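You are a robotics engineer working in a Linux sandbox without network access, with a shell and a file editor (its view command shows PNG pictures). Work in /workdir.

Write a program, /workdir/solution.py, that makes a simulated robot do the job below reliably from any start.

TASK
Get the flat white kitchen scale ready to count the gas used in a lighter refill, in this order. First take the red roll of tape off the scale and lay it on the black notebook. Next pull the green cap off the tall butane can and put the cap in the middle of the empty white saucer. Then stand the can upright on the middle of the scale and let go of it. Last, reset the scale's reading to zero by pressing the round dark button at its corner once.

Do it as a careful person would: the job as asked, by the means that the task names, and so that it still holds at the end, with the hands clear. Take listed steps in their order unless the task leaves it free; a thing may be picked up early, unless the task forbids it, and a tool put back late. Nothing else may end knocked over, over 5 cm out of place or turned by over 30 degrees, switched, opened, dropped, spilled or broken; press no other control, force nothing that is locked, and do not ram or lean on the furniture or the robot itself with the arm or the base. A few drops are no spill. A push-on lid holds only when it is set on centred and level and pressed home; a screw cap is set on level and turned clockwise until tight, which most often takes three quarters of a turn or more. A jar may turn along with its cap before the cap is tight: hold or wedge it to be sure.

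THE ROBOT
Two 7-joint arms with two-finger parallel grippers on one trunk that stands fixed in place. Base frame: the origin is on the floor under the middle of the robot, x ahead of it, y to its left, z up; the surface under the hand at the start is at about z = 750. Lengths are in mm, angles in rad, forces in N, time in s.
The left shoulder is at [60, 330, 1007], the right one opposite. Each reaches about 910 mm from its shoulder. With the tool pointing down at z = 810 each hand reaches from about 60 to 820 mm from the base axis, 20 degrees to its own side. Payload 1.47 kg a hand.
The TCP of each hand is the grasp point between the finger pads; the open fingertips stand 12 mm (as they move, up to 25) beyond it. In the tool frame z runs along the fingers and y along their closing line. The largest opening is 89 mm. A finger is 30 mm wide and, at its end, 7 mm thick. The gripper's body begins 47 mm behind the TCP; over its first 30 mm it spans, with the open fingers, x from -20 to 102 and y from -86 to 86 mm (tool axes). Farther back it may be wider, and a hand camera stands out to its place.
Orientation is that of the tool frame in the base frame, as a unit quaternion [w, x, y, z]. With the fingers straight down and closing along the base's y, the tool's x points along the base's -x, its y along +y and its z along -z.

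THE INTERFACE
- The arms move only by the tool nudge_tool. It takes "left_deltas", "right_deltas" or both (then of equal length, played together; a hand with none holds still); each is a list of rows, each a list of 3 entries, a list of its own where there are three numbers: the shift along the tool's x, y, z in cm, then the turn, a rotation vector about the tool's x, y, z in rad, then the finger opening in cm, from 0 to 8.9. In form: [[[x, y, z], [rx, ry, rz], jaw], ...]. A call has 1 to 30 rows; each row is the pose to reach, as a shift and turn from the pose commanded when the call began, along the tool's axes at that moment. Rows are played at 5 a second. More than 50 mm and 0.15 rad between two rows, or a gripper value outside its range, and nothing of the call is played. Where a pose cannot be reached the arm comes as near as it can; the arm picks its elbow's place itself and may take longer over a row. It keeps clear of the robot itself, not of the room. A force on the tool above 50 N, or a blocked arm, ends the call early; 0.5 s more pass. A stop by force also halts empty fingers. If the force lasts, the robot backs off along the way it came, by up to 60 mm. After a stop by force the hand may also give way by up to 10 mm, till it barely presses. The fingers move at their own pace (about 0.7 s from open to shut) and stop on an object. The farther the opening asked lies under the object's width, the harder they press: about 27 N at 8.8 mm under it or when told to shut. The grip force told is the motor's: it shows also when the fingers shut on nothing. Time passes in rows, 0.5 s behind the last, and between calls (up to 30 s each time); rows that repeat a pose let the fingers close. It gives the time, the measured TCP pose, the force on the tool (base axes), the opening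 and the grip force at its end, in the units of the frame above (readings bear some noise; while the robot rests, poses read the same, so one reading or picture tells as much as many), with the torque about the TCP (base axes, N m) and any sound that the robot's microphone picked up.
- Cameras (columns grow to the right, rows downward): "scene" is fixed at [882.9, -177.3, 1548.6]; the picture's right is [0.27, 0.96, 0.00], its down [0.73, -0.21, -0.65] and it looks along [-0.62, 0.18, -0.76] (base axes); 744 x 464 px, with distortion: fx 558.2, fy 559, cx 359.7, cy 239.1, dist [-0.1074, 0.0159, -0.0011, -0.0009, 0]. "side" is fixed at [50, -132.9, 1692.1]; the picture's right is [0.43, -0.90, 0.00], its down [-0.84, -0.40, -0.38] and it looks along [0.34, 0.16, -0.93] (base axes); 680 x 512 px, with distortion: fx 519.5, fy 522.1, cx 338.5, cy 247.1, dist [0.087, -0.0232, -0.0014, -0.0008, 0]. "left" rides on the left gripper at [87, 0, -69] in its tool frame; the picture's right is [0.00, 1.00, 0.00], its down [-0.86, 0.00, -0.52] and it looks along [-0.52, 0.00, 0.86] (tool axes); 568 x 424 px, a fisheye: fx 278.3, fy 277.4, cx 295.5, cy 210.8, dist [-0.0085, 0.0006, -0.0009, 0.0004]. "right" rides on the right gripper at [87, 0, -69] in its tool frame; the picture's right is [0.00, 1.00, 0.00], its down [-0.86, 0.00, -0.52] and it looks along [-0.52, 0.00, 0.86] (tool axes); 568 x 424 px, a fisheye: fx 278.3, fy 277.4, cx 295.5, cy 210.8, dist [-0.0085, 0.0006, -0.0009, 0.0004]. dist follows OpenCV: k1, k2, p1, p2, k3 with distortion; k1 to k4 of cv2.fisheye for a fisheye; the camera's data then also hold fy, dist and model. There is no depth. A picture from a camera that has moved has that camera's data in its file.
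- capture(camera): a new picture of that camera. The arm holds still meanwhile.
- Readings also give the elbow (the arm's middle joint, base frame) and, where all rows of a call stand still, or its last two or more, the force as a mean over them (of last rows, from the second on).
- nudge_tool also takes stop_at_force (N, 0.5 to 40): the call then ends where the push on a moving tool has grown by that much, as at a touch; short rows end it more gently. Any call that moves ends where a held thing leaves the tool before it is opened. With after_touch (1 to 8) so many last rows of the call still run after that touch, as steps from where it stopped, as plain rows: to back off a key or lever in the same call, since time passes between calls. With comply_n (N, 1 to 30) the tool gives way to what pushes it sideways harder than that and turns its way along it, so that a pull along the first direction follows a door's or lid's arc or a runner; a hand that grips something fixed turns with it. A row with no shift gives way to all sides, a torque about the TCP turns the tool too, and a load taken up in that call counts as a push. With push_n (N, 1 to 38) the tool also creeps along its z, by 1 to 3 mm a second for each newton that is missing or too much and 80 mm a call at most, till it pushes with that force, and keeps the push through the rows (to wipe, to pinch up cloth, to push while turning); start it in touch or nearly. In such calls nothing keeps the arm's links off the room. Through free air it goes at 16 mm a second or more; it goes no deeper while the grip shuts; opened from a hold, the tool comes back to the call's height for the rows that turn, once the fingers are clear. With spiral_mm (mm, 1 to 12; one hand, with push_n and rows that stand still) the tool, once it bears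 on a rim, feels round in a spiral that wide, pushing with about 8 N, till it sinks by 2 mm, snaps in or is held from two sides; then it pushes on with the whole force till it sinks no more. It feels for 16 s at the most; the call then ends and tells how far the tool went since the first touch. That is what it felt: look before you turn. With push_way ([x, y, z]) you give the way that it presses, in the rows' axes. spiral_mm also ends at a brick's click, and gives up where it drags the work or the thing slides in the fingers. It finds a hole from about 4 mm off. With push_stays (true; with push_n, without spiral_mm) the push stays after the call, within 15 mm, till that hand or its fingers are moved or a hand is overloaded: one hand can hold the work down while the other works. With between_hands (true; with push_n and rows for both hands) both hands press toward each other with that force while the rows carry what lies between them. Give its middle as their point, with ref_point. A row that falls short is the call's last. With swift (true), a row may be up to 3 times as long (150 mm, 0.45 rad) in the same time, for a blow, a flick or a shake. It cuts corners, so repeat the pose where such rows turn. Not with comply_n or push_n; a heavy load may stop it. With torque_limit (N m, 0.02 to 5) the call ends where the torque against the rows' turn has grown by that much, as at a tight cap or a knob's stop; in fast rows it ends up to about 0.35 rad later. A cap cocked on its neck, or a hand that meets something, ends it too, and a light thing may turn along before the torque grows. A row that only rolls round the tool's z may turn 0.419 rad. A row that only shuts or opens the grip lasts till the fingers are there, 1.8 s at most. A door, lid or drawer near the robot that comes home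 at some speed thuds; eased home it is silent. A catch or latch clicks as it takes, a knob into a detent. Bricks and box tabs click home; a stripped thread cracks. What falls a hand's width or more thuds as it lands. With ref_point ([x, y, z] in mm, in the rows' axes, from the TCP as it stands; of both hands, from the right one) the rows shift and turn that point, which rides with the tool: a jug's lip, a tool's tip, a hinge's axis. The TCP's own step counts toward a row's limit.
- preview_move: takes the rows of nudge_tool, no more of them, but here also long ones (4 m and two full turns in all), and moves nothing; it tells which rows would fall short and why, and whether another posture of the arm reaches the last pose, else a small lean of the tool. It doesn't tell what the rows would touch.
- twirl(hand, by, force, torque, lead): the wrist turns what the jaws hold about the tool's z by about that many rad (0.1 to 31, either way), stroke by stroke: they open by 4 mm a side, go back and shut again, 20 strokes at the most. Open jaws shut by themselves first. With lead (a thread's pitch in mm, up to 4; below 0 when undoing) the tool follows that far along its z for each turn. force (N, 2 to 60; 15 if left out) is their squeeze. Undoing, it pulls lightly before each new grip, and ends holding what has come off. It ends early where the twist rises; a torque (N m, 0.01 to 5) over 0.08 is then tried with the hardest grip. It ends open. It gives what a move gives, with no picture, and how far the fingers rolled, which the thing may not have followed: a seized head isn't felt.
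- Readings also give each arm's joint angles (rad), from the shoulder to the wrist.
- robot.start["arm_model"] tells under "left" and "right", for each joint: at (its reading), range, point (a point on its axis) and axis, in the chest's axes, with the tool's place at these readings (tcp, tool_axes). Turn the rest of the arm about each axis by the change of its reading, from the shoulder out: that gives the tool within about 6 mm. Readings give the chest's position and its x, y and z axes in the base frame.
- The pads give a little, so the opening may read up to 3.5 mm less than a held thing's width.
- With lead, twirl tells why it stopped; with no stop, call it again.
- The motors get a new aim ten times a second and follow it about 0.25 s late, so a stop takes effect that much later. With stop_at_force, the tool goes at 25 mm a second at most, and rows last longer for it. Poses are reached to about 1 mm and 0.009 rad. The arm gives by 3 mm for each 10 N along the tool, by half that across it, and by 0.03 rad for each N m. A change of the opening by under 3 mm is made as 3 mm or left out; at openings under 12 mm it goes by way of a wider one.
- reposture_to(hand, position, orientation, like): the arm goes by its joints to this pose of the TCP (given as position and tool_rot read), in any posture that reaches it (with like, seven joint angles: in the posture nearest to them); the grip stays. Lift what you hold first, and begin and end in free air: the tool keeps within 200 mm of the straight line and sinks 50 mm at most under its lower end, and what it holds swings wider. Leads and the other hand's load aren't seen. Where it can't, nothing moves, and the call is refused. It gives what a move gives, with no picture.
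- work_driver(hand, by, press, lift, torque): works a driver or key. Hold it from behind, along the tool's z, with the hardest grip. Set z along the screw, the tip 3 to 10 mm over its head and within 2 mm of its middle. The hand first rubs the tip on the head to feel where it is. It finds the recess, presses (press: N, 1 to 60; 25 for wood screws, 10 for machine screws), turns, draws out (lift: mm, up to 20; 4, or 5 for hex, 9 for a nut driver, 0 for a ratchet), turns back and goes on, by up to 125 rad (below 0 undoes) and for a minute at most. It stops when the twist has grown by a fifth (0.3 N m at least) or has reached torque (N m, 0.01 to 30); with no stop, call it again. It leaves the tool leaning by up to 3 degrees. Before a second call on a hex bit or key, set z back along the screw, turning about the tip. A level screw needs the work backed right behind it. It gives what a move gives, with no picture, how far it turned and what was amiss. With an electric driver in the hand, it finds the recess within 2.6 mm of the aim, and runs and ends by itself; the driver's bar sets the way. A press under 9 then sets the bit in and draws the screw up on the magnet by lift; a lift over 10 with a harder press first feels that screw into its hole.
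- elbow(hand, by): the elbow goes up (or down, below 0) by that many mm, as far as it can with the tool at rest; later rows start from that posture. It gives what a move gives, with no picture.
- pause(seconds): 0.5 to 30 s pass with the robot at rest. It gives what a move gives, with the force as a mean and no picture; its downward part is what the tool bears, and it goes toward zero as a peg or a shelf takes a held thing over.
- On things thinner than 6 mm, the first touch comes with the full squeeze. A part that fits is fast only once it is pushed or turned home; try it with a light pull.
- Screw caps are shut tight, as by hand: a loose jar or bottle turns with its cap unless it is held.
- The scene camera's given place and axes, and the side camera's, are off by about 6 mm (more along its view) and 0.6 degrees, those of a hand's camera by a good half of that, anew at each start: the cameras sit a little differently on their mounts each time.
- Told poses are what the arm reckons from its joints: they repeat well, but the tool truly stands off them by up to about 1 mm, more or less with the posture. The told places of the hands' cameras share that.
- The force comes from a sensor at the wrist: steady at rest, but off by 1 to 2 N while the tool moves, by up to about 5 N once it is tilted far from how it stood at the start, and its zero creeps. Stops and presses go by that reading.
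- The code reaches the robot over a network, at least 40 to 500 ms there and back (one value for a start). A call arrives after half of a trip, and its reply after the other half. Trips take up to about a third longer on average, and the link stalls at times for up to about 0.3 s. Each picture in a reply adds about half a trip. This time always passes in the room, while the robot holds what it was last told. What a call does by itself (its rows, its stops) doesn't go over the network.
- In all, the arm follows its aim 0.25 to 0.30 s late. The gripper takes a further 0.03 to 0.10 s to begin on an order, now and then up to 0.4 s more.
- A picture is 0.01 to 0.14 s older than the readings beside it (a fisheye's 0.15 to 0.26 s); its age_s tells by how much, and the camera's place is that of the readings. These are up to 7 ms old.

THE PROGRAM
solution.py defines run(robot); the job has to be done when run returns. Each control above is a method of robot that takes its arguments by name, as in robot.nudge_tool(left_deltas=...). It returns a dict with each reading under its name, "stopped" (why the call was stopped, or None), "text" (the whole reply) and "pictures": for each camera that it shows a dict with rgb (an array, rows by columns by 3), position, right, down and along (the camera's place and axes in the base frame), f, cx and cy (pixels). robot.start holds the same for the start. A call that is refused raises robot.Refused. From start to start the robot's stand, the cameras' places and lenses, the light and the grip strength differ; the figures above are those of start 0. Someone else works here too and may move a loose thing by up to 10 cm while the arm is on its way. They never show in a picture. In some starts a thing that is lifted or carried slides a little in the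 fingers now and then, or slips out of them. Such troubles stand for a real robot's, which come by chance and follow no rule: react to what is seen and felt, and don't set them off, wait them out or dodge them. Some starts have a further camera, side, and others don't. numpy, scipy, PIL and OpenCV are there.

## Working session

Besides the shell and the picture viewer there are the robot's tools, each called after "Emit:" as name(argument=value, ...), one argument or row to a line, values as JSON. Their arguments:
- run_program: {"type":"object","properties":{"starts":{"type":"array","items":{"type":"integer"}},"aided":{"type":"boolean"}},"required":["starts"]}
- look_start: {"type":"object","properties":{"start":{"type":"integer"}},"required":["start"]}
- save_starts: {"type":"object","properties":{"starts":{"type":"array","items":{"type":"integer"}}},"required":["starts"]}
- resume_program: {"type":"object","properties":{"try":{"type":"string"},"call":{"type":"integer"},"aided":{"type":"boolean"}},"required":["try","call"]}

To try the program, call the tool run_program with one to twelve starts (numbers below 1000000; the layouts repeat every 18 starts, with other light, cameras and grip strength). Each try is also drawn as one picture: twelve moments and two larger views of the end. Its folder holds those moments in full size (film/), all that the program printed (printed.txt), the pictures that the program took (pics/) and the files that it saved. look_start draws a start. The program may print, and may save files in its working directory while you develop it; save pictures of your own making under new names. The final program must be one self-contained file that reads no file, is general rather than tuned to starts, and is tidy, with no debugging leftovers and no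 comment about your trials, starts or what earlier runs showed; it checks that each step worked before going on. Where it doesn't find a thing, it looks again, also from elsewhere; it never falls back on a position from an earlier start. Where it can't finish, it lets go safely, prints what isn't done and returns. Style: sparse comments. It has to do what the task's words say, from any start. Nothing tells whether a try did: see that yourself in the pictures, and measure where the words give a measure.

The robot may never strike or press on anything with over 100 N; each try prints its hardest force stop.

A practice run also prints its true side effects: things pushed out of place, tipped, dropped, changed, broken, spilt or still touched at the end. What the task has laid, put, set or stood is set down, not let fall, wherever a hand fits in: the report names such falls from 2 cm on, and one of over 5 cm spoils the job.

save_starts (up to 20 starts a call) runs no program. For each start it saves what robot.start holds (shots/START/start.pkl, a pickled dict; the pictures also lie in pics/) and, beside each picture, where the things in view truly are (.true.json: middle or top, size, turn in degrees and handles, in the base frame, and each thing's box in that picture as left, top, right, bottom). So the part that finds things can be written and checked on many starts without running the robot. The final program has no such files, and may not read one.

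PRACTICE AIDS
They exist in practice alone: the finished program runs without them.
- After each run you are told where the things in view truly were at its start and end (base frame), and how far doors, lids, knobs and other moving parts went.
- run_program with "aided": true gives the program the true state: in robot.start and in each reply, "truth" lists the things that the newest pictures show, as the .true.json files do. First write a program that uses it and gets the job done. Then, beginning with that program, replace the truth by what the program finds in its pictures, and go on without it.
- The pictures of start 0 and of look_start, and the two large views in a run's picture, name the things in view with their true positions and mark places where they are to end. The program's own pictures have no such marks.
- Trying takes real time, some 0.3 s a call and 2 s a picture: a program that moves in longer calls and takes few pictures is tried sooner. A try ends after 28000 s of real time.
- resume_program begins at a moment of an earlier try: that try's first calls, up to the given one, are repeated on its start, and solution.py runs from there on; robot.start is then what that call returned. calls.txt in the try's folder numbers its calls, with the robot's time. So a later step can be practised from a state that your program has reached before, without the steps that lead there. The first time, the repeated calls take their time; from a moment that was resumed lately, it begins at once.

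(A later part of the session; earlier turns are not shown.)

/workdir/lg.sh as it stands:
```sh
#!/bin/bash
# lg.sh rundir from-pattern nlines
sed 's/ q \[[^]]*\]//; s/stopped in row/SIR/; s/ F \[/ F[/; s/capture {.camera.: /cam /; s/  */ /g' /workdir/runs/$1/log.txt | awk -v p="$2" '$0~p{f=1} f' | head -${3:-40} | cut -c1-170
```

Emit:
run_program(
  starts=[19,20,21,22,23,24,25,26,27,28,29,30],
  aided=true,
)

```text
start 19: the program ran to its end; ended at 240 s after 163 calls; force stops 0; side effects: none; picture: runs/010_start19/film.png
truly, at the start (base frame, mm): insulating tape middle [418.0, 100.0, 777.0], turned -90.0 degrees; notebook middle [380.0, -200.0, 756.0], turned -90.0 degrees; butane can middle [619.0, 108.0, 828.0], turned -90.0 degrees; kitchen scale pan top [418.0, 100.0, 768.0], turned -90.0 degrees; kitchen scale tare button middle [314.0, 45.0, 769.0], slid to -0.0 (shut 0.0, open 2.0); can cap middle [618.0, 107.0, 911.0], turned -90.0 degrees; kitchen scale middle [400.0, 100.0, 759.0], turned -90.0 degrees; parts saucer middle [410.0, 350.0, 760.0], turned -90.0 degrees; lighter cover middle [635.0, -67.0, 764.0], turned -4.0 degrees; lighter cover middle [625.0, 7.0, 764.0], turned 3.0 degrees; gas lighter middle [692.0, -70.0, 757.0], turned -4.0 degrees; lighter trigger middle [658.0, -66.0, 759.0], turned -90.0 degrees; gas lighter middle [681.0, 10.0, 757.0], turned 3.0 degrees; lighter trigger middle [648.0, 11.0, 759.0], turned -90.0 degrees; lighter collar middle [706.0, -78.0, 759.0], turned -2.0 degrees; lighter collar middle [697.0, 4.0, 759.0], turned 5.0 degrees
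truly, at the end (base frame, mm): insulating tape middle [379.0, -199.0, 772.0], turned -102.0 degrees; notebook middle [380.0, -200.0, 756.0], turned -90.0 degrees; butane can middle [618.0, 108.0, 828.0], turned -89.0 degrees; kitchen scale pan top [418.0, 100.0, 768.0], turned -90.0 degrees; kitchen scale tare button middle [314.0, 45.0, 769.0], slid to -0.0 (shut 0.0, open 2.0); can cap middle [564.0, 311.0, 777.0], turned -116.0 degrees; nozzle insulator middle [637.0, 295.0, 754.0], turned -62.0 degrees; yellow lighter flame lever middle [643.0, 336.0, 760.0], turned to 0.0 degrees (shut -14.0, open 14.0); yellow lighter gas lever middle [649.0, 351.0, 762.0], slid to -0.0 (shut 0.0, open 4.0); yellow lighter igniter button middle [658.0, 363.0, 760.0], slid to -0.0 (shut 0.0, open 4.0); gas lighter middle [713.0, 367.0, 758.0], turned 12.0 degrees; gas hose middle [680.0, 360.0, 757.0]; small screwdriver middle [675.0, 243.0, 758.0], turned 51.0 degrees; ignition wire middle [686.0, 365.0, 761.0]; lighter cover middle [648.0, 434.0, 755.0], turned 58.0 degrees; lace mat middle [700.0, 350.0, 750.0], its own corners [[576.0, 523.0, 750.0], [576.0, 176.0, 750.0], [824.0, 176.0, 750.0], [824.0, 523.0, 750.0]], 100% lying open
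truly, parts that move: kitchen scale tare button slides from 0 (shut) to 2 (open) mm: -0 at the start, -0 to -0 on the way, -0 at the end; yellow lighter flame lever turns from -14 (shut) to 14 (open) degrees: 0 at the start, 0 to 0 on the way, 0 at the end; yellow lighter gas lever slides from 0 (shut) to 4 (open) mm: -0 at the start, -0 to -0 on the way, -0 at the end; yellow lighter igniter button slides from 0 (shut) to 4 (open) mm: -0 at the start, -0 to -0 on the way, -0 at the end; butane can stem slides from 0 (shut) to 3 (open) mm: -0 at the start, -0 to -0 on the way, -0 at the end
Stopped: the cap could not be put in its place. Not done: put the cap in the saucer; stand the can on the scale; check the tape and the cap; zero the scale

start 20: the program ran to its end; ended at 120 s after 106 calls; force stops 0; side effects: none; picture: runs/010_start20/film.png
truly, at the start (base frame, mm): insulating tape middle [418.0, 50.0, 777.0], turned -90.0 degrees; notebook middle [380.0, -250.0, 756.0], turned -90.0 degrees; butane can middle [619.0, 58.0, 828.0], turned -90.0 degrees; kitchen scale pan top [418.0, 50.0, 768.0], turned -90.0 degrees; kitchen scale tare button middle [314.0, -5.0, 769.0], slid to -0.0 (shut 0.0, open 2.0); can cap middle [618.0, 57.0, 911.0], turned -90.0 degrees; lighter cover middle [635.0, -117.0, 764.0], turned -4.0 degrees; lighter cover middle [625.0, -43.0, 764.0], turned 3.0 degrees; kitchen scale middle [400.0, 50.0, 759.0], turned -90.0 degrees; gas lighter middle [692.0, -120.0, 757.0], turned -4.0 degrees; candle snuffer middle [586.0, -317.0, 766.0], turned -78.0 degrees; lighter trigger middle [658.0, -116.0, 759.0], turned -90.0 degrees; parts saucer middle [410.0, 300.0, 760.0], turned -90.0 degrees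; gas lighter middle [681.0, -40.0, 757.0], turned 3.0 degrees; lighter trigger middle [648.0, -39.0, 759.0], turned -90.0 degrees; lighter collar middle [706.0, -128.0, 759.0], turned -2.0 degrees
truly, at the end (base frame, mm): insulating tape middle [380.0, -254.0, 772.0], turned -110.0 degrees; notebook middle [380.0, -250.0, 756.0], turned -90.0 degrees; butane can middle [418.0, 48.0, 846.0], turned -79.0 degrees; kitchen scale pan top [418.0, 50.0, 768.0], turned -90.0 degrees; kitchen scale tare button middle [314.0, -5.0, 769.0], slid to -0.0 (shut 0.0, open 2.0); butane can stem middle [418.0, 48.0, 933.0], slid to -0.0 (shut 0.0, open 3.0); kitchen scale middle [400.0, 50.0, 759.0], turned -90.0 degrees; can cap middle [411.0, 301.0, 776.0], turned -90.0 degrees; parts saucer middle [410.0, 300.0, 760.0], turned -90.0 degrees; yellow lighter flame lever middle [643.0, 286.0, 760.0], turned to 0.0 degrees (shut -14.0, open 14.0); yellow lighter gas lever middle [649.0, 301.0, 762.0], slid to -0.0 (shut 0.0, open 4.0); lighter cover middle [648.0, 384.0, 755.0], turned 58.0 degrees; nozzle insulator middle [637.0, 245.0, 754.0], turned -62.0 degrees; lighter cover middle [625.0, -43.0, 764.0], turned 3.0 degrees; gas lighter middle [713.0, 317.0, 758.0], turned 12.0 degrees; gas hose middle [680.0, 310.0, 757.0]
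truly, parts that move: kitchen scale tare button slides from 0 (shut) to 2 (open) mm: -0 at the start, -0 to -0 on the way, -0 at the end; yellow lighter flame lever turns from -14 (shut) to 14 (open) degrees: 0 at the start, 0 to 0 on the way, 0 at the end; yellow lighter gas lever slides from 0 (shut) to 4 (open) mm: -0 at the start, -0 to -0 on the way, -0 at the end; butane can stem slides from 0 (shut) to 3 (open) mm: -0 at the start, -0 to -0 on the way, -0 at the end
Done: the scale bears the open can and reads zero.

start 21: the program ran to its end; ended at 115 s after 102 calls; force stops 0; side effects: none; picture: runs/010_start21/film.png
truly, at the start (base frame, mm): insulating tape middle [418.0, 0.0, 777.0], turned -90.0 degrees; notebook middle [380.0, -300.0, 756.0], turned -90.0 degrees; butane can middle [619.0, 8.0, 828.0], turned -90.0 degrees; kitchen scale pan top [418.0, 0.0, 768.0], turned -90.0 degrees; kitchen scale tare button middle [314.0, -55.0, 769.0], slid to -0.0 (shut 0.0, open 2.0); can cap middle [618.0, 7.0, 911.0], turned -90.0 degrees; kitchen scale middle [400.0, 0.0, 759.0], turned -90.0 degrees; lighter cover middle [635.0, -167.0, 764.0], turned -4.0 degrees; lighter cover middle [625.0, -93.0, 764.0], turned 3.0 degrees; parts saucer middle [410.0, 250.0, 760.0], turned -90.0 degrees; gas lighter middle [692.0, -170.0, 757.0], turned -4.0 degrees; lighter trigger middle [658.0, -166.0, 759.0], turned -90.0 degrees; gas lighter middle [681.0, -90.0, 757.0], turned 3.0 degrees; lighter trigger middle [648.0, -89.0, 759.0], turned -90.0 degrees; candle snuffer middle [586.0, -367.0, 766.0], turned -78.0 degrees; lighter collar middle [706.0, -178.0, 759.0], turned -2.0 degrees
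truly, at the end (base frame, mm): insulating tape middle [381.0, -303.0, 772.0], turned -110.0 degrees; notebook middle [380.0, -300.0, 756.0], turned -90.0 degrees; butane can middle [421.0, 10.0, 846.0], turned -80.0 degrees; kitchen scale pan top [418.0, 0.0, 768.0], turned -90.0 degrees; kitchen scale tare button middle [314.0, -55.0, 769.0], slid to -0.0 (shut 0.0, open 2.0); butane can stem middle [421.0, 10.0, 933.0], slid to -0.0 (shut 0.0, open 3.0); kitchen scale middle [400.0, 0.0, 759.0], turned -90.0 degrees; can cap middle [410.0, 250.0, 776.0], turned -90.0 degrees; parts saucer middle [410.0, 250.0, 760.0], turned -90.0 degrees; yellow lighter flame lever middle [643.0, 236.0, 760.0], turned to 0.0 degrees (shut -14.0, open 14.0); yellow lighter gas lever middle [649.0, 251.0, 762.0], slid to -0.0 (shut 0.0, open 4.0); lighter cover middle [648.0, 334.0, 755.0], turned 58.0 degrees; lighter cover middle [625.0, -93.0, 764.0], turned 3.0 degrees; gas lighter middle [712.0, 267.0, 758.0], turned 12.0 degrees; gas hose middle [680.0, 260.0, 757.0]; ignition wire middle [686.0, 265.0, 761.0]
truly, parts that move: kitchen scale tare button slides from 0 (shut) to 2 (open) mm: -0 at the start, -0 to -0 on the way, -0 at the end; yellow lighter flame lever turns from -14 (shut) to 14 (open) degrees: 0 at the start, 0 to 0 on the way, 0 at the end; yellow lighter gas lever slides from 0 (shut) to 4 (open) mm: -0 at the start, -0 to -0 on the way, -0 at the end; butane can stem slides from 0 (shut) to 3 (open) mm: -0 at the start, -0 to -0 on the way, -0 at the end
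Done: the scale bears the open can and reads zero.

start 22: the program ran to its end; ended at 112 s after 104 calls; force stops 0; side effects: none; picture: runs/010_start22/film.png
truly, at the start (base frame, mm): insulating tape middle [418.0, 100.0, 777.0], turned -90.0 degrees; notebook middle [380.0, -200.0, 756.0], turned -90.0 degrees; butane can middle [619.0, 108.0, 828.0], turned -90.0 degrees; kitchen scale pan top [418.0, 100.0, 768.0], turned -90.0 degrees; kitchen scale tare button middle [314.0, 45.0, 769.0], slid to -0.0 (shut 0.0, open 2.0); can cap middle [618.0, 107.0, 911.0], turned -90.0 degrees; lighter cover middle [635.0, -66.0, 764.0], turned -4.0 degrees; candle snuffer middle [586.0, -266.0, 766.0], turned -78.0 degrees; lighter cover middle [625.0, 7.0, 764.0], turned 3.0 degrees; gas lighter middle [692.0, -70.0, 757.0], turned -4.0 degrees; lighter trigger middle [658.0, -65.0, 759.0], turned -90.0 degrees; kitchen scale middle [400.0, 100.0, 759.0], turned -90.0 degrees; gas lighter middle [681.0, 10.0, 757.0], turned 3.0 degrees; lighter trigger middle [648.0, 11.0, 759.0], turned -90.0 degrees; lighter collar middle [706.0, -78.0, 759.0], turned -1.0 degrees; lighter collar middle [697.0, 4.0, 759.0], turned 6.0 degrees
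truly, at the end (base frame, mm): insulating tape middle [379.0, -204.0, 772.0], turned -110.0 degrees; notebook middle [380.0, -200.0, 756.0], turned -90.0 degrees; butane can middle [420.0, 103.0, 846.0], turned -77.0 degrees; kitchen scale pan top [418.0, 100.0, 768.0], turned -90.0 degrees; kitchen scale tare button middle [314.0, 45.0, 769.0], slid to -0.0 (shut 0.0, open 2.0); butane can stem middle [420.0, 103.0, 933.0], slid to -0.0 (shut 0.0, open 3.0); kitchen scale middle [400.0, 100.0, 759.0], turned -90.0 degrees; can cap middle [411.0, 352.0, 776.0], turned -89.0 degrees; parts saucer middle [410.0, 350.0, 760.0], turned -90.0 degrees; yellow lighter flame lever middle [643.0, 336.0, 760.0], turned to 0.0 degrees (shut -14.0, open 14.0); yellow lighter gas lever middle [649.0, 351.0, 762.0], slid to -0.0 (shut 0.0, open 4.0); lighter cover middle [648.0, 435.0, 755.0], turned 58.0 degrees; nozzle insulator middle [637.0, 295.0, 754.0], turned -62.0 degrees; lighter cover middle [625.0, 7.0, 764.0], turned 3.0 degrees; gas lighter middle [712.0, 367.0, 758.0], turned 12.0 degrees; gas hose middle [680.0, 360.0, 757.0]
truly, parts that move: kitchen scale tare button slides from 0 (shut) to 2 (open) mm: -0 at the start, -0 to -0 on the way, -0 at the end; yellow lighter flame lever turns from -14 (shut) to 14 (open) degrees: 0 at the start, 0 to 0 on the way, 0 at the end; yellow lighter gas lever slides from 0 (shut) to 4 (open) mm: -0 at the start, -0 to -0 on the way, -0 at the end; butane can stem slides from 0 (shut) to 3 (open) mm: -0 at the start, -0 to -0 on the way, -0 at the end
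Done: the scale bears the open can and reads zero.

start 23: the program ran to its end; ended at 144 s after 104 calls; force stops 0; side effects: none; picture: runs/010_start23/film.png
truly, at the start (base frame, mm): insulating tape middle [418.0, 50.0, 777.0], turned -90.0 degrees; notebook middle [380.0, -250.0, 756.0], turned -90.0 degrees; butane can middle [619.0, 58.0, 828.0], turned -90.0 degrees; kitchen scale pan top [418.0, 50.0, 768.0], turned -90.0 degrees; kitchen scale tare button middle [314.0, -5.0, 769.0], slid to -0.0 (shut 0.0, open 2.0); can cap middle [618.0, 57.0, 911.0], turned -90.0 degrees; parts saucer middle [410.0, 300.0, 760.0], turned -90.0 degrees; kitchen scale middle [400.0, 50.0, 759.0], turned -90.0 degrees; lighter cover middle [635.0, -117.0, 764.0], turned -4.0 degrees; lighter cover middle [625.0, -43.0, 764.0], turned 3.0 degrees; small screwdriver middle [675.0, 193.0, 758.0], turned 51.0 degrees; gas lighter middle [692.0, -120.0, 757.0], turned -4.0 degrees; gas lighter middle [681.0, -40.0, 757.0], turned 3.0 degrees; lighter trigger middle [658.0, -116.0, 759.0], turned -90.0 degrees; lighter trigger middle [648.0, -39.0, 759.0], turned -90.0 degrees; gas lighter middle [713.0, 317.0, 758.0], turned 12.0 degrees
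truly, at the end (base frame, mm): insulating tape middle [380.0, -254.0, 772.0], turned -106.0 degrees; notebook middle [380.0, -250.0, 756.0], turned -90.0 degrees; butane can middle [416.0, 56.0, 846.0], turned -77.0 degrees; kitchen scale pan top [418.0, 50.0, 768.0], turned -90.0 degrees; kitchen scale tare button middle [314.0, -5.0, 769.0], slid to -0.0 (shut 0.0, open 2.0); butane can stem middle [416.0, 56.0, 933.0], slid to -0.0 (shut 0.0, open 3.0); kitchen scale middle [400.0, 50.0, 759.0], turned -90.0 degrees; can cap middle [411.0, 301.0, 776.0], turned -90.0 degrees; parts saucer middle [410.0, 300.0, 760.0], turned -90.0 degrees; yellow lighter flame lever middle [643.0, 286.0, 760.0], turned to 0.0 degrees (shut -14.0, open 14.0); yellow lighter gas lever middle [649.0, 301.0, 762.0], slid to -0.0 (shut 0.0, open 4.0); lighter cover middle [648.0, 384.0, 755.0], turned 58.0 degrees; lighter cover middle [625.0, -43.0, 764.0], turned 3.0 degrees; gas lighter middle [712.0, 317.0, 758.0], turned 12.0 degrees; gas hose middle [680.0, 310.0, 757.0]; ignition wire middle [686.0, 315.0, 761.0]
truly, parts that move: kitchen scale tare button slides from 0 (shut) to 2 (open) mm: -0 at the start, -0 to -0 on the way, -0 at the end; yellow lighter gas lever slides from 0 (shut) to 4 (open) mm: -0 at the start, -0 to -0 on the way, -0 at the end; butane can stem slides from 0 (shut) to 3 (open) mm: -0 at the start, -0 to -0 on the way, -0 at the end; yellow lighter flame lever turns from -14 (shut) to 14 (open) degrees: 0 at the start, 0 to 0 on the way, 0 at the end
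Done: the scale bears the open can and reads zero.

start 24: the program ran to its end; ended at 119 s after 104 calls; force stops 0; side effects: none; picture: runs/010_start24/film.png
truly, at the start (base frame, mm): insulating tape middle [418.0, 0.0, 777.0], turned -90.0 degrees; notebook middle [380.0, -300.0, 756.0], turned -90.0 degrees; butane can middle [619.0, 8.0, 828.0], turned -90.0 degrees; kitchen scale pan top [418.0, 0.0, 768.0], turned -90.0 degrees; kitchen scale tare button middle [314.0, -55.0, 769.0], slid to -0.0 (shut 0.0, open 2.0); can cap middle [618.0, 7.0, 911.0], turned -90.0 degrees; kitchen scale middle [400.0, 0.0, 759.0], turned -90.0 degrees; parts saucer middle [410.0, 250.0, 760.0], turned -90.0 degrees; lighter cover middle [625.0, -93.0, 764.0], turned 3.0 degrees; lighter cover middle [635.0, -167.0, 764.0], turned -4.0 degrees; gas lighter middle [681.0, -90.0, 757.0], turned 3.0 degrees; nozzle insulator middle [637.0, 195.0, 754.0], turned -62.0 degrees; lighter trigger middle [648.0, -89.0, 759.0], turned -90.0 degrees; small screwdriver middle [675.0, 143.0, 758.0], turned 51.0 degrees; gas lighter middle [692.0, -170.0, 757.0], turned -4.0 degrees; lighter trigger middle [658.0, -166.0, 759.0], turned -90.0 degrees
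truly, at the end (base frame, mm): insulating tape middle [378.0, -307.0, 772.0], turned -109.0 degrees; notebook middle [380.0, -300.0, 756.0], turned -90.0 degrees; butane can middle [416.0, 1.0, 846.0], turned -79.0 degrees; kitchen scale pan top [418.0, 0.0, 768.0], turned -90.0 degrees; kitchen scale tare button middle [314.0, -55.0, 769.0], slid to -0.0 (shut 0.0, open 2.0); butane can stem middle [416.0, 1.0, 933.0], slid to -0.0 (shut 0.0, open 3.0); kitchen scale middle [400.0, 0.0, 759.0], turned -90.0 degrees; can cap middle [410.0, 251.0, 776.0], turned -91.0 degrees; parts saucer middle [410.0, 250.0, 760.0], turned -90.0 degrees; yellow lighter flame lever middle [643.0, 236.0, 760.0], turned to 0.0 degrees (shut -14.0, open 14.0); yellow lighter gas lever middle [649.0, 251.0, 762.0], slid to -0.0 (shut 0.0, open 4.0); lighter cover middle [648.0, 334.0, 755.0], turned 58.0 degrees; nozzle insulator middle [637.0, 195.0, 754.0], turned -62.0 degrees; lighter cover middle [625.0, -93.0, 764.0], turned 3.0 degrees; gas lighter middle [712.0, 267.0, 758.0], turned 12.0 degrees; gas hose middle [680.0, 260.0, 757.0]
truly, parts that move: kitchen scale tare button slides from 0 (shut) to 2 (open) mm: -0 at the start, -0 to -0 on the way, -0 at the end; yellow lighter flame lever turns from -14 (shut) to 14 (open) degrees: 0 at the start, 0 to 0 on the way, 0 at the end; yellow lighter gas lever slides from 0 (shut) to 4 (open) mm: -0 at the start, -0 to -0 on the way, -0 at the end; butane can stem slides from 0 (shut) to 3 (open) mm: -0 at the start, -0 to -0 on the way, -0 at the end
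Done: the scale bears the open can and reads zero.

start 25: the program ran to its end; ended at 123 s after 101 calls; force stops 0; side effects: none; picture: runs/010_start25/film.png
truly, at the start (base frame, mm): insulating tape middle [418.0, 100.0, 777.0], turned -90.0 degrees; notebook middle [380.0, -200.0, 756.0], turned -90.0 degrees; butane can middle [619.0, 108.0, 828.0], turned -90.0 degrees; kitchen scale pan top [418.0, 100.0, 768.0], turned -90.0 degrees; kitchen scale tare button middle [314.0, 45.0, 769.0], slid to -0.0 (shut 0.0, open 2.0); can cap middle [618.0, 107.0, 911.0], turned -90.0 degrees; parts saucer middle [410.0, 350.0, 760.0], turned -90.0 degrees; kitchen scale middle [400.0, 100.0, 759.0], turned -90.0 degrees; yellow lighter gas lever middle [649.0, 351.0, 762.0], slid to -0.0 (shut 0.0, open 4.0); small screwdriver middle [675.0, 243.0, 758.0], turned 51.0 degrees; gas lighter middle [713.0, 367.0, 758.0], turned 12.0 degrees; lighter cover middle [648.0, 434.0, 755.0], turned 58.0 degrees; gas hose middle [680.0, 360.0, 757.0]; ignition wire middle [686.0, 365.0, 761.0]; lace mat middle [700.0, 350.0, 750.0], its own corners [[576.0, 523.0, 750.0], [576.0, 176.0, 750.0], [824.0, 176.0, 750.0], [824.0, 523.0, 750.0]], 100% lying open; lighter collar middle [740.0, 234.0, 759.0], turned -174.0 degrees
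truly, at the end (base frame, mm): insulating tape middle [377.0, -203.0, 772.0], turned -110.0 degrees; notebook middle [380.0, -200.0, 756.0], turned -90.0 degrees; butane can middle [416.0, 105.0, 846.0], turned -78.0 degrees; kitchen scale pan top [418.0, 100.0, 768.0], turned -90.0 degrees; kitchen scale tare button middle [314.0, 45.0, 769.0], slid to -0.0 (shut 0.0, open 2.0); butane can stem middle [416.0, 105.0, 933.0], slid to -0.0 (shut 0.0, open 3.0); kitchen scale middle [400.0, 100.0, 759.0], turned -90.0 degrees; can cap middle [411.0, 352.0, 776.0], turned -82.0 degrees; parts saucer middle [410.0, 350.0, 760.0], turned -90.0 degrees; yellow lighter flame lever middle [643.0, 336.0, 760.0], turned to 0.0 degrees (shut -14.0, open 14.0); yellow lighter gas lever middle [649.0, 351.0, 762.0], slid to -0.0 (shut 0.0, open 4.0); lighter cover middle [648.0, 434.0, 755.0], turned 58.0 degrees; lighter cover middle [625.0, 7.0, 764.0], turned 3.0 degrees; gas lighter middle [713.0, 367.0, 758.0], turned 12.0 degrees; gas hose middle [680.0, 360.0, 757.0]; ignition wire middle [686.0, 365.0, 761.0]
truly, parts that move: kitchen scale tare button slides from 0 (shut) to 2 (open) mm: -0 at the start, -0 to -0 on the way, -0 at the end; yellow lighter gas lever slides from 0 (shut) to 4 (open) mm: -0 at the start, -0 to -0 on the way, -0 at the end; butane can stem slides from 0 (shut) to 3 (open) mm: -0 at the start, -0 to -0 on the way, -0 at the end; yellow lighter flame lever turns from -14 (shut) to 14 (open) degrees: 0 at the start, 0 to 0 on the way, 0 at the end
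Done: the scale bears the open can and reads zero.

start 26: the program ran to its end; ended at 116 s after 106 calls; force stops 0; side effects: none; picture: runs/010_start26/film.png
truly, at the start (base frame, mm): insulating tape middle [418.0, 50.0, 777.0], turned -90.0 degrees; notebook middle [380.0, -250.0, 756.0], turned -90.0 degrees; butane can middle [619.0, 58.0, 828.0], turned -90.0 degrees; kitchen scale pan top [418.0, 50.0, 768.0], turned -90.0 degrees; kitchen scale tare button middle [314.0, -5.0, 769.0], slid to -0.0 (shut 0.0, open 2.0); can cap middle [618.0, 57.0, 911.0], turned -90.0 degrees; lighter cover middle [635.0, -116.0, 764.0], turned -4.0 degrees; kitchen scale middle [400.0, 50.0, 759.0], turned -90.0 degrees; lighter cover middle [625.0, -43.0, 764.0], turned 3.0 degrees; gas lighter middle [692.0, -120.0, 757.0], turned -4.0 degrees; lighter trigger middle [658.0, -115.0, 759.0], turned -90.0 degrees; gas lighter middle [681.0, -40.0, 757.0], turned 3.0 degrees; lighter trigger middle [648.0, -39.0, 759.0], turned -90.0 degrees; candle snuffer middle [586.0, -316.0, 766.0], turned -78.0 degrees; lighter collar middle [706.0, -128.0, 759.0], turned -1.0 degrees; lighter collar middle [697.0, -46.0, 759.0], turned 6.0 degrees
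truly, at the end (base frame, mm): insulating tape middle [379.0, -253.0, 772.0], turned -109.0 degrees; notebook middle [380.0, -250.0, 756.0], turned -90.0 degrees; butane can middle [421.0, 49.0, 846.0], turned -79.0 degrees; kitchen scale pan top [418.0, 50.0, 768.0], turned -90.0 degrees; kitchen scale tare button middle [314.0, -5.0, 769.0], slid to -0.0 (shut 0.0, open 2.0); butane can stem middle [421.0, 49.0, 933.0], slid to -0.0 (shut 0.0, open 3.0); kitchen scale middle [400.0, 50.0, 759.0], turned -90.0 degrees; can cap middle [410.0, 301.0, 776.0], turned -89.0 degrees; parts saucer middle [410.0, 300.0, 760.0], turned -90.0 degrees; yellow lighter flame lever middle [643.0, 286.0, 760.0], turned to 0.0 degrees (shut -14.0, open 14.0); yellow lighter gas lever middle [649.0, 301.0, 762.0], slid to -0.0 (shut 0.0, open 4.0); lighter cover middle [648.0, 385.0, 755.0], turned 58.0 degrees; lighter cover middle [625.0, -43.0, 764.0], turned 3.0 degrees; gas lighter middle [712.0, 317.0, 758.0], turned 12.0 degrees; gas hose middle [680.0, 310.0, 757.0]; ignition wire middle [686.0, 315.0, 761.0]
truly, parts that move: kitchen scale tare button slides from 0 (shut) to 2 (open) mm: -0 at the start, -0 to -0 on the way, -0 at the end; yellow lighter flame lever turns from -14 (shut) to 14 (open) degrees: 0 at the start, 0 to 0 on the way, 0 at the end; yellow lighter gas lever slides from 0 (shut) to 4 (open) mm: -0 at the start, -0 to -0 on the way, -0 at the end; butane can stem slides from 0 (shut) to 3 (open) mm: -0 at the start, -0 to -0 on the way, -0 at the end
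Done: the scale bears the open can and reads zero.

start 27: the program ran to its end; ended at 129 s after 101 calls; force stops 0; side effects: none; picture: runs/010_start27/film.png
truly, at the start (base frame, mm): insulating tape middle [418.0, 0.0, 777.0], turned -90.0 degrees; notebook middle [380.0, -300.0, 756.0], turned -90.0 degrees; butane can middle [619.0, 8.0, 828.0], turned -90.0 degrees; kitchen scale pan top [418.0, 0.0, 768.0], turned -90.0 degrees; kitchen scale tare button middle [314.0, -55.0, 769.0], slid to -0.0 (shut 0.0, open 2.0); can cap middle [618.0, 7.0, 911.0], turned -90.0 degrees; parts saucer middle [410.0, 250.0, 760.0], turned -90.0 degrees; kitchen scale middle [400.0, 0.0, 759.0], turned -90.0 degrees; lighter cover middle [625.0, -93.0, 764.0], turned 3.0 degrees; lighter cover middle [635.0, -167.0, 764.0], turned -4.0 degrees
truly, at the end (base frame, mm): insulating tape middle [380.0, -304.0, 772.0], turned -109.0 degrees; notebook middle [380.0, -300.0, 756.0], turned -90.0 degrees; butane can middle [414.0, 1.0, 846.0], turned -79.0 degrees; kitchen scale pan top [418.0, 0.0, 768.0], turned -90.0 degrees; kitchen scale tare button middle [314.0, -55.0, 769.0], slid to -0.0 (shut 0.0, open 2.0); butane can stem middle [414.0, 1.0, 933.0], slid to -0.0 (shut 0.0, open 3.0); kitchen scale middle [400.0, 0.0, 759.0], turned -90.0 degrees; can cap middle [411.0, 251.0, 776.0], turned -90.0 degrees; parts saucer middle [410.0, 250.0, 760.0], turned -90.0 degrees; yellow lighter flame lever middle [643.0, 236.0, 760.0], turned to 0.0 degrees (shut -14.0, open 14.0); yellow lighter gas lever middle [649.0, 251.0, 762.0], slid to -0.0 (shut 0.0, open 4.0); lighter cover middle [648.0, 334.0, 755.0], turned 58.0 degrees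; nozzle insulator middle [637.0, 195.0, 754.0], turned -62.0 degrees; lighter cover middle [625.0, -93.0, 764.0], turned 3.0 degrees; gas lighter middle [712.0, 267.0, 758.0], turned 12.0 degrees; gas hose middle [680.0, 260.0, 757.0]
truly, parts that move: kitchen scale tare button slides from 0 (shut) to 2 (open) mm: -0 at the start, -0 to -0 on the way, -0 at the end; yellow lighter gas lever slides from 0 (shut) to 4 (open) mm: -0 at the start, -0 to -0 on the way, -0 at the end; yellow lighter flame lever turns from -14 (shut) to 14 (open) degrees: 0 at the start, 0 to 0 on the way, 0 at the end; butane can stem slides from 0 (shut) to 3 (open) mm: -0 at the start, -0 to -0 on the way, -0 at the end
Done: the scale bears the open can and reads zero.

start 28: the program ran to its end; ended at 119 s after 98 calls; force stops 0; side effects: none; picture: runs/010_start28/film.png
truly, at the start (base frame, mm): insulating tape middle [418.0, 100.0, 777.0], turned -90.0 degrees; notebook middle [380.0, -200.0, 756.0], turned -90.0 degrees; butane can middle [619.0, 108.0, 828.0], turned -90.0 degrees; kitchen scale pan top [418.0, 100.0, 768.0], turned -90.0 degrees; kitchen scale tare button middle [314.0, 45.0, 769.0], slid to -0.0 (shut 0.0, open 2.0); can cap middle [618.0, 107.0, 911.0], turned -90.0 degrees; kitchen scale middle [400.0, 100.0, 759.0], turned -90.0 degrees; parts saucer middle [410.0, 350.0, 760.0], turned -90.0 degrees; lighter cover middle [635.0, -67.0, 764.0], turned -4.0 degrees; lighter cover middle [625.0, 7.0, 764.0], turned 3.0 degrees
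truly, at the end (base frame, mm): insulating tape middle [381.0, -203.0, 772.0], turned -110.0 degrees; notebook middle [380.0, -200.0, 756.0], turned -90.0 degrees; butane can middle [415.0, 107.0, 846.0], turned -77.0 degrees; kitchen scale pan top [418.0, 100.0, 768.0], turned -90.0 degrees; kitchen scale tare button middle [314.0, 45.0, 769.0], slid to -0.0 (shut 0.0, open 2.0); butane can stem middle [415.0, 107.0, 933.0], slid to -0.0 (shut 0.0, open 3.0); kitchen scale middle [400.0, 100.0, 759.0], turned -90.0 degrees; can cap middle [412.0, 349.0, 776.0], turned -90.0 degrees; parts saucer middle [410.0, 350.0, 760.0], turned -90.0 degrees; yellow lighter flame lever middle [643.0, 336.0, 760.0], turned to 0.0 degrees (shut -14.0, open 14.0); yellow lighter gas lever middle [649.0, 351.0, 762.0], slid to -0.0 (shut 0.0, open 4.0); lighter cover middle [648.0, 434.0, 755.0], turned 58.0 degrees; yellow lighter igniter button middle [658.0, 363.0, 760.0], slid to -0.0 (shut 0.0, open 4.0); nozzle insulator middle [637.0, 295.0, 754.0], turned -62.0 degrees; lighter cover middle [625.0, 7.0, 764.0], turned 3.0 degrees; gas lighter middle [713.0, 367.0, 758.0], turned 12.0 degrees
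truly, parts that move: kitchen scale tare button slides from 0 (shut) to 2 (open) mm: -0 at the start, -0 to -0 on the way, -0 at the end; yellow lighter flame lever turns from -14 (shut) to 14 (open) degrees: 0 at the start, 0 to 0 on the way, 0 at the end; yellow lighter gas lever slides from 0 (shut) to 4 (open) mm: -0 at the start, -0 to -0 on the way, -0 at the end; yellow lighter igniter button slides from 0 (shut) to 4 (open) mm: -0 at the start, -0 to -0 on the way, -0 at the end; butane can stem slides from 0 (shut) to 3 (open) mm: -0 at the start, -0 to -0 on the way, -0 at the end
Done: the scale bears the open can and reads zero.

start 29: the program ran to its end; ended at 156 s after 110 calls; force stops 0; side effects: none; picture: runs/010_start29/film.png
truly, at the start (base frame, mm): insulating tape middle [418.0, 50.0, 777.0], turned -90.0 degrees; notebook middle [380.0, -250.0, 756.0], turned -90.0 degrees; butane can middle [619.0, 58.0, 828.0], turned -90.0 degrees; kitchen scale pan top [418.0, 50.0, 768.0], turned -90.0 degrees; kitchen scale tare button middle [314.0, -5.0, 769.0], slid to -0.0 (shut 0.0, open 2.0); can cap middle [618.0, 57.0, 911.0], turned -90.0 degrees; parts saucer middle [410.0, 300.0, 760.0], turned -90.0 degrees; kitchen scale middle [400.0, 50.0, 759.0], turned -90.0 degrees; nozzle insulator middle [637.0, 245.0, 754.0], turned -62.0 degrees; yellow lighter flame lever middle [643.0, 286.0, 760.0], turned to 0.0 degrees (shut -14.0, open 14.0); small screwdriver middle [675.0, 193.0, 758.0], turned 51.0 degrees; yellow lighter gas lever middle [649.0, 301.0, 762.0], slid to -0.0 (shut 0.0, open 4.0); yellow lighter igniter button middle [658.0, 313.0, 760.0], slid to -0.0 (shut 0.0, open 4.0); gas lighter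 middle [713.0, 317.0, 758.0], turned 12.0 degrees; gas hose middle [680.0, 310.0, 757.0]; lighter cover middle [648.0, 384.0, 755.0], turned 58.0 degrees
truly, at the end (base frame, mm): insulating tape middle [378.0, -251.0, 772.0], turned -110.0 degrees; notebook middle [380.0, -250.0, 756.0], turned -90.0 degrees; butane can middle [415.0, 50.0, 846.0], turned -78.0 degrees; kitchen scale pan top [418.0, 50.0, 768.0], turned -90.0 degrees; kitchen scale tare button middle [314.0, -5.0, 769.0], slid to -0.0 (shut 0.0, open 2.0); butane can stem middle [415.0, 50.0, 933.0], slid to -0.0 (shut 0.0, open 3.0); kitchen scale middle [400.0, 50.0, 759.0], turned -90.0 degrees; can cap middle [411.0, 301.0, 776.0], turned -86.0 degrees; parts saucer middle [410.0, 300.0, 760.0], turned -90.0 degrees; yellow lighter flame lever middle [643.0, 286.0, 760.0], turned to 0.0 degrees (shut -14.0, open 14.0); yellow lighter gas lever middle [649.0, 301.0, 762.0], slid to -0.0 (shut 0.0, open 4.0); lighter cover middle [648.0, 384.0, 755.0], turned 58.0 degrees; nozzle insulator middle [637.0, 245.0, 754.0], turned -62.0 degrees; yellow lighter igniter button middle [658.0, 313.0, 760.0], slid to -0.0 (shut 0.0, open 4.0); lighter cover middle [625.0, -43.0, 764.0], turned 3.0 degrees; gas lighter middle [712.0, 317.0, 758.0], turned 12.0 degrees
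truly, parts that move: kitchen scale tare button slides from 0 (shut) to 2 (open) mm: -0 at the start, -0 to -0 on the way, -0 at the end; yellow lighter flame lever turns from -14 (shut) to 14 (open) degrees: 0 at the start, 0 to 0 on the way, 0 at the end; yellow lighter gas lever slides from 0 (shut) to 4 (open) mm: -0 at the start, -0 to -0 on the way, -0 at the end; yellow lighter igniter button slides from 0 (shut) to 4 (open) mm: -0 at the start, -0 to -0 on the way, -0 at the end; butane can stem slides from 0 (shut) to 3 (open) mm: -0 at the start, -0 to -0 on the way, -0 at the end
Done: the scale bears the open can and reads zero.

start 30: the program ran to its end; ended at 121 s after 107 calls; force stops 0; side effects: none; picture: runs/010_start30/film.png
truly, at the start (base frame, mm): insulating tape middle [418.0, 100.0, 777.0], turned -90.0 degrees; notebook middle [380.0, -200.0, 756.0], turned -90.0 degrees; butane can middle [619.0, 108.0, 828.0], turned -90.0 degrees; kitchen scale pan top [418.0, 100.0, 768.0], turned -90.0 degrees; kitchen scale tare button middle [314.0, 45.0, 769.0], slid to -0.0 (shut 0.0, open 2.0); parts saucer middle [410.0, 350.0, 760.0], turned -90.0 degrees; can cap middle [618.0, 107.0, 911.0], turned -90.0 degrees; kitchen scale middle [400.0, 100.0, 759.0], turned -90.0 degrees; yellow lighter flame lever middle [643.0, 336.0, 760.0], turned to 0.0 degrees (shut -14.0, open 14.0); yellow lighter gas lever middle [649.0, 351.0, 762.0], slid to -0.0 (shut 0.0, open 4.0); small screwdriver middle [675.0, 243.0, 758.0], turned 51.0 degrees; lighter cover middle [635.0, -66.0, 764.0], turned -4.0 degrees; gas lighter middle [712.0, 367.0, 758.0], turned 12.0 degrees; lighter cover middle [625.0, 7.0, 764.0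], turned 3.0 degrees; lighter cover middle [648.0, 435.0, 755.0], turned 58.0 degrees
truly, at the end (base frame, mm): insulating tape middle [378.0, -200.0, 772.0], turned -110.0 degrees; notebook middle [380.0, -200.0, 756.0], turned -90.0 degrees; butane can middle [416.0, 102.0, 846.0], turned -76.0 degrees; kitchen scale pan top [418.0, 100.0, 768.0], turned -90.0 degrees; kitchen scale tare button middle [314.0, 45.0, 769.0], slid to -0.0 (shut 0.0, open 2.0); butane can stem middle [416.0, 102.0, 933.0], slid to -0.0 (shut 0.0, open 3.0); kitchen scale middle [400.0, 100.0, 759.0], turned -90.0 degrees; can cap middle [410.0, 352.0, 776.0], turned -90.0 degrees; parts saucer middle [410.0, 350.0, 760.0], turned -90.0 degrees; yellow lighter flame lever middle [643.0, 336.0, 760.0], turned to 0.0 degrees (shut -14.0, open 14.0); yellow lighter gas lever middle [649.0, 351.0, 762.0], slid to -0.0 (shut 0.0, open 4.0); lighter cover middle [648.0, 435.0, 755.0], turned 58.0 degrees; lighter cover middle [625.0, 7.0, 764.0], turned 3.0 degrees; gas lighter middle [712.0, 367.0, 758.0], turned 12.0 degrees; gas hose middle [680.0, 360.0, 757.0]; ignition wire middle [686.0, 365.0, 761.0]
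truly, parts that move: kitchen scale tare button slides from 0 (shut) to 2 (open) mm: -0 at the start, -0 to -0 on the way, -0 at the end; yellow lighter flame lever turns from -14 (shut) to 14 (open) degrees: 0 at the start, 0 to 0 on the way, 0 at the end; yellow lighter gas lever slides from 0 (shut) to 4 (open) mm: -0 at the start, -0 to -0 on the way, -0 at the end; butane can stem slides from 0 (shut) to 3 (open) mm: -0 at the start, -0 to -0 on the way, -0 at the end
Done: the scale bears the open can and reads zero.
```

```bash
cd /workdir; python dist.py 010
```

```text
010_start19 #11 slide insulating tape [  1.   5. -32.] tilt 0.0; #41 slide can cap [  -0.   -2. -103.] tilt 2.0; #42 FREE can cap [556. 281. 777.] tilt 91.0; #50 FREE can cap [564. 311. 777.] tilt 91.0
010_start20 
010_start21 
010_start22 
010_start23 
010_start24 #41 slide can cap [ -0.  -2. -10.] tilt 1.0
010_start25 #38 slide can cap [ 1.  2. -9.] tilt 2.0
010_start26 #5 FREE insulating tape [360.  81. 777.] tilt 0.0; #6 FREE insulating tape [356.  83. 777.] tilt 0.0; #7 FREE insulating tape [353.  85. 777.] tilt 0.0
010_start27 
010_start28 #38 slide can cap [ 0.  0. -7.] tilt 1.0
010_start29 
010_start30 #59 slide butane can [  1.   9. -51.] tilt 0.0; #65 slide butane can [  0.   0. -22.] tilt 0.0
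```

```bash
cd /workdir; ./lg.sh 010_start19 "^#10 " 16; echo ...; ./lg.sh 010_start19 "^#38 " 40; tail -4 runs/010_start19/log.txt | cut -c1-150
```

```text
#10 t=18.8 right 2 rows jaw 50 -> [416.7 99.3 802.4] F[ 0.3 -0.2 -0.3] w 62.0 28.1 
== put_down right tape 23.0 notebook
 free_heading 158.05190798377794
 TRUE insulating tape [379.0, -198.0, 772.0] -102.0 0 [763.0, 782.0]
#11 t=22.1 right 13 rows jaw 50 -> [ 377.7 -203.1 804. ] F[-0.2 0.1 0. ] w 60.1 1.5 
#12 cam 'right'}
 fit notebook 0.73 [ 378.6 -202. 750. ] -0.1
#13 cam 'right'}
 fit tape 0.77 [ 378.6 -198.1 762.6] 
 free_heading 158.05190798377794
#14 t=23.3 right 1 rows jaw 50 -> [ 377.7 -203.8 809.2] F[-0.2 0. 0.1] w 50.1 0.0 SIR 1 (right hand): the held thing left the tool; the commanded pose is now the measured
== let_go
#15 t=24.5 right 1 rows jaw 89 -> [ 377.8 -203.9 809.3] F[ 0.1 -0.1 -0.1] w 88.8 0.1 
#16 t=25.6 right 2 rows jaw 89 -> [ 377.1 -203.6 869.5] F[ 0.2 -0.1 -0.1] w 88.8 0.1 
#17 t=26.9 right 3 rows jaw 89 -> [ 377.7 -203.8 939.2] F[ 0.1 -0.2 0.2] w 88.8 0.1 
#18 cam 'right'}
...
#38 t=54.2 left 6 rows jaw 40 -> [618.2 107.7 942.6] F[ 0. 0. -0.3] w 52.8 26.9 HEARD: pop
 TRUE can cap [617.0, 107.0, 961.0] -90.0 1 [941.0, 981.0]
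#39 t=55.7 left 3 rows jaw 40 -> [617.1 109.1 968.5] F[0. 0.2 0.1] w 52.8 27.4 
#40 cam 'right'}
 fit can 0.74 [617.8 108.8 750.5] 
 TRUE can cap [558.0, 175.0, 865.0] -74.0 2 [845.0, 886.0]
#41 t=57.5 left 4 rows jaw 40 -> [558.5 176.6 968.4] F[0. 0.1 0.2] w 51.6 0.1 
== put_down left cap 28.0 saucer
 free_heading 83.04903274248487
 TRUE can cap [556.0, 281.0, 777.0] 73.0 91 [740.0, 814.0]
#42 t=58.1 left 12 rows jaw 40 -> [555.6 180.9 965. ] F[0. 0.2 0.3] w 40.0 0.2 SIR 1 (left hand): the held thing left the tool; the commanded pose is now the measured one
== let_go
#43 t=59.4 left 1 rows jaw 89 -> [555.4 180.8 965.1] F[-0.1 0.1 0.3] w 88.8 0.0 
#44 t=60.4 left 2 rows jaw 89 -> [ 555.4 181.1 1024.9] F[ 0. 0.1 -0.1] w 88.8 0.1 
#45 t=61.7 left 3 rows jaw 89 -> [ 555.1 181.1 1094.2] F[-0.1 0.2 -0.2] w 88.8 0.1 
#46 cam 'left'}
 fit saucer 0.95 [409.6 349.2 750. ] 
#47 cam 'left'}
 fit cap 0.47 [558.5 313.7 736.5] 
 fit cap 0.46 [558.9 312.3 750. ] 
 fit cap 0.47 [558.6 313.7 736.6] 
 fit cap 0.46 [559. 312.3 750. ] 
#48 cam 'right'}
 fit cap 0.38 [565.9 293. 764. ] 
 fit cap 0.33 [558.9 321. 750. ] 
 fit cap 0.38 [565.7 293.8 763.5] 
 fit cap 0.33 [559.1 320.8 750. ] 
#49 cam 'scene'}
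 fit cap 0.67 [559.5 320.2 739.9] 
 fit cap 0.66 [564.5 317.6 750. ] 
== pick_up left cap 28.0 []
 free_heading 83.04903274248487
 TRUE can cap [564.0, 311.0, 777.0] -116.0 91 [738.0, 815.0]
#50 t=66.5 left 9 rows jaw 89 -> [564.6 316.1 817.8] F[-0.3 0.1 0.1] w 88.8 0.1 
#51 cam 'left'}
 fit cap 0.25 [563.6 294.7 741.6] 
 fit cap 0.21 [564.6 299.9 750. ] 
 fit cap 0.28 [477.9 133.2 751.5] 
 fit cap 0.28 [486.9 162.2 768. ] 
#52 cam 'right'}
#160 t=236.3 right 3 rows jaw 40 {'stop_at_force': 4} -> [618.4 108.2 849.2] F [ 1.1 -6.5  0.2] w 51.2 27.6 q [ 0.3  0.9  0.1  1.6  1.9  1.1 -2.5] sto
#161 t=237.6 right 1 rows jaw 89  -> [618.4 108.2 849.2] F [ 1.6 -5.7 -0.6] w 88.8 0.0 q [ 0.3  0.9  0.1  1.6  1.9  1.1 -2.5]  
#162 t=238.8 right 3 rows jaw 89  -> [606.    9.8 864.4] F [ 1.5 -6.  -0.4] w 88.8 0.1 q [ 0.2  0.7  0.   1.8  1.8  1.3 -2.6]  
#163 t=240.1 right 3 rows jaw 89  -> [599.7 -40.7 953.9] F [ 1.3 -5.9 -0.6] w 88.8 0.1 q [ 0.1  0.5 -0.   1.9  1.7  1.3 -2.4]  
```

View /workdir/runs/010_start19/film.png

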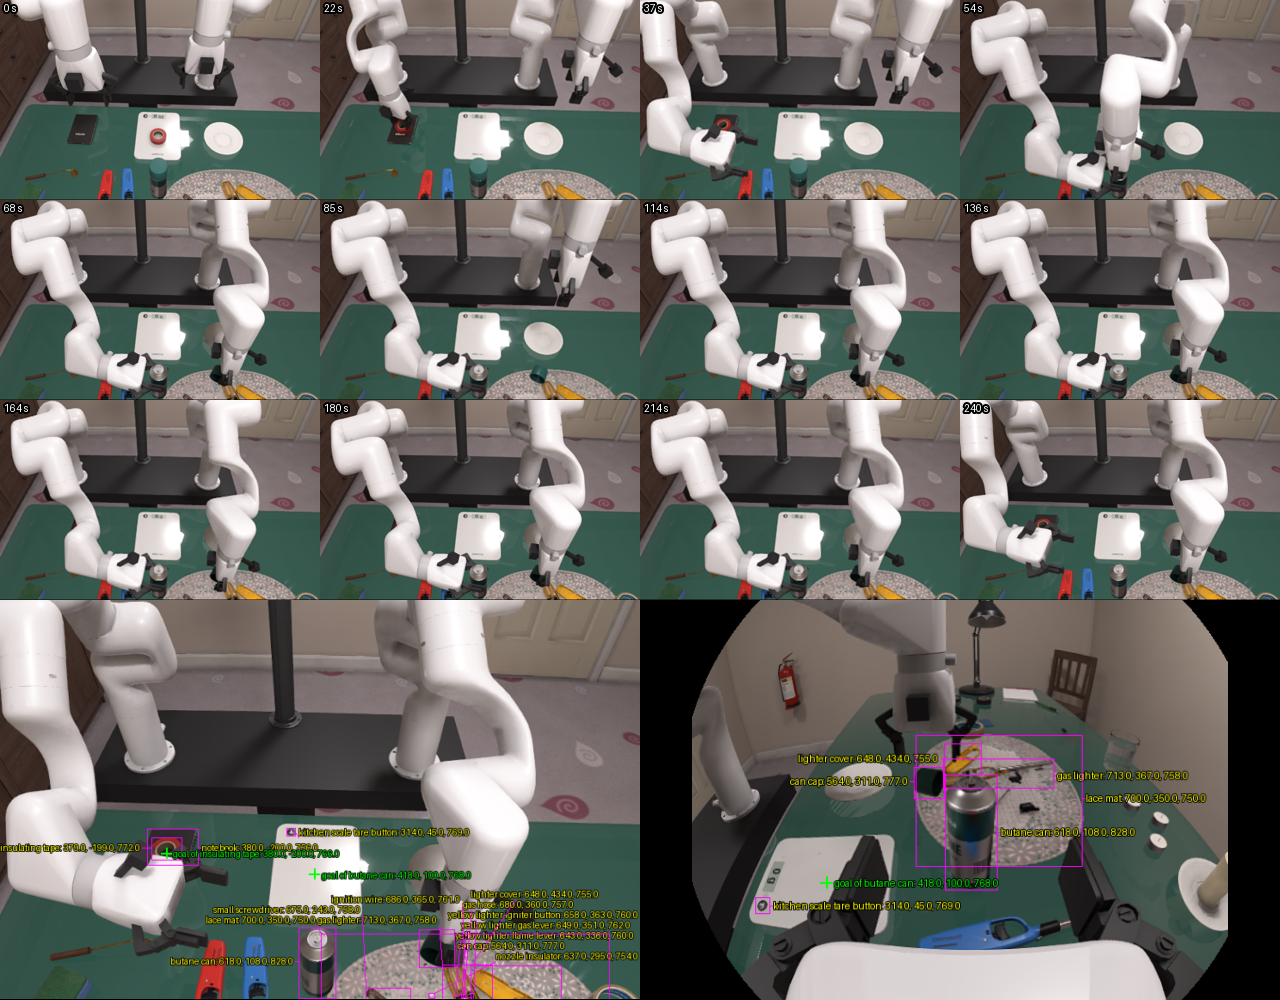

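```bash
cd /workdir && ls runs/010_start19/pics/*.png | sed 's/.*\///' | tr '\n' ' ' | cut -c1-900; cat > mk.py <<'EOF'
import sys, numpy as np, cv2
from PIL import Image
# mk.py out cols file...
out, cols, fs = sys.argv[1], int(sys.argv[2]), sys.argv[3:]
ims = [cv2.resize(np.array(Image.open(f).convert('RGB')), (568, 424)) for f in fs]
while len(ims) % cols: ims.append(ims[0] * 0)
Image.fromarray(np.vstack([np.hstack(ims[i:i + cols]) for i in range(0, len(ims), cols)])).save(out)
EOF
```

```text
000_left.png 000_right.png 000_scene.png 000_side.png 004_right.png 005_right.png 007_right.png 010_right.png 015_right.png 016_right.png 021_right.png 022_right.png 024_right.png 025_left.png 026_scene.png 030_right.png 032_right.png 034_right.png 037_right.png 039_right.png 048_right.png 055_left.png 056_left.png 057_right.png 058_scene.png 060_left.png 061_right.png 062_scene.png 063_side.png 066_left.png 070_left.png 071_right.png 072_scene.png 073_side.png 076_left.png 081_left.png 084_left.png 085_left.png 086_right.png 087_scene.png 088_side.png 092_left.png 095_left.png 096_right.png 097_scene.png 098_side.png 101_left.png 106_left.png 109_left.png 110_left.png 111_right.png 112_scene.png 113_side.png 116_left.png 120_left.png 121_right.png 122_scene.png 123_side.png 126_left.png 130_left.png 133_left.png 134_left.png 135_right.png 136_scene.png 137_side.png 140_left.png 143_left
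```

```bash
cd /workdir && P=runs/010_start19/pics; python mk.py v/a.png 3 $P/056_left.png $P/060_left.png $P/066_left.png $P/070_left.png $P/058_scene.png $P/061_right.png; cat $P/060_left.json
```

```text
{"position": [575.1, 402.0, 886.6], "right": [0.9924, -0.1231, 0.0011], "down": [-0.1055, -0.8458, 0.523], "along": [-0.0635, -0.5191, -0.8523], "f": 278.3, "cx": 295.5, "cy": 210.8, "fy": 277.4, "dist": [-0.0085, 0.0006, -0.0009, 0.0004], "model": "fisheye", "age_s": 0.208}
```

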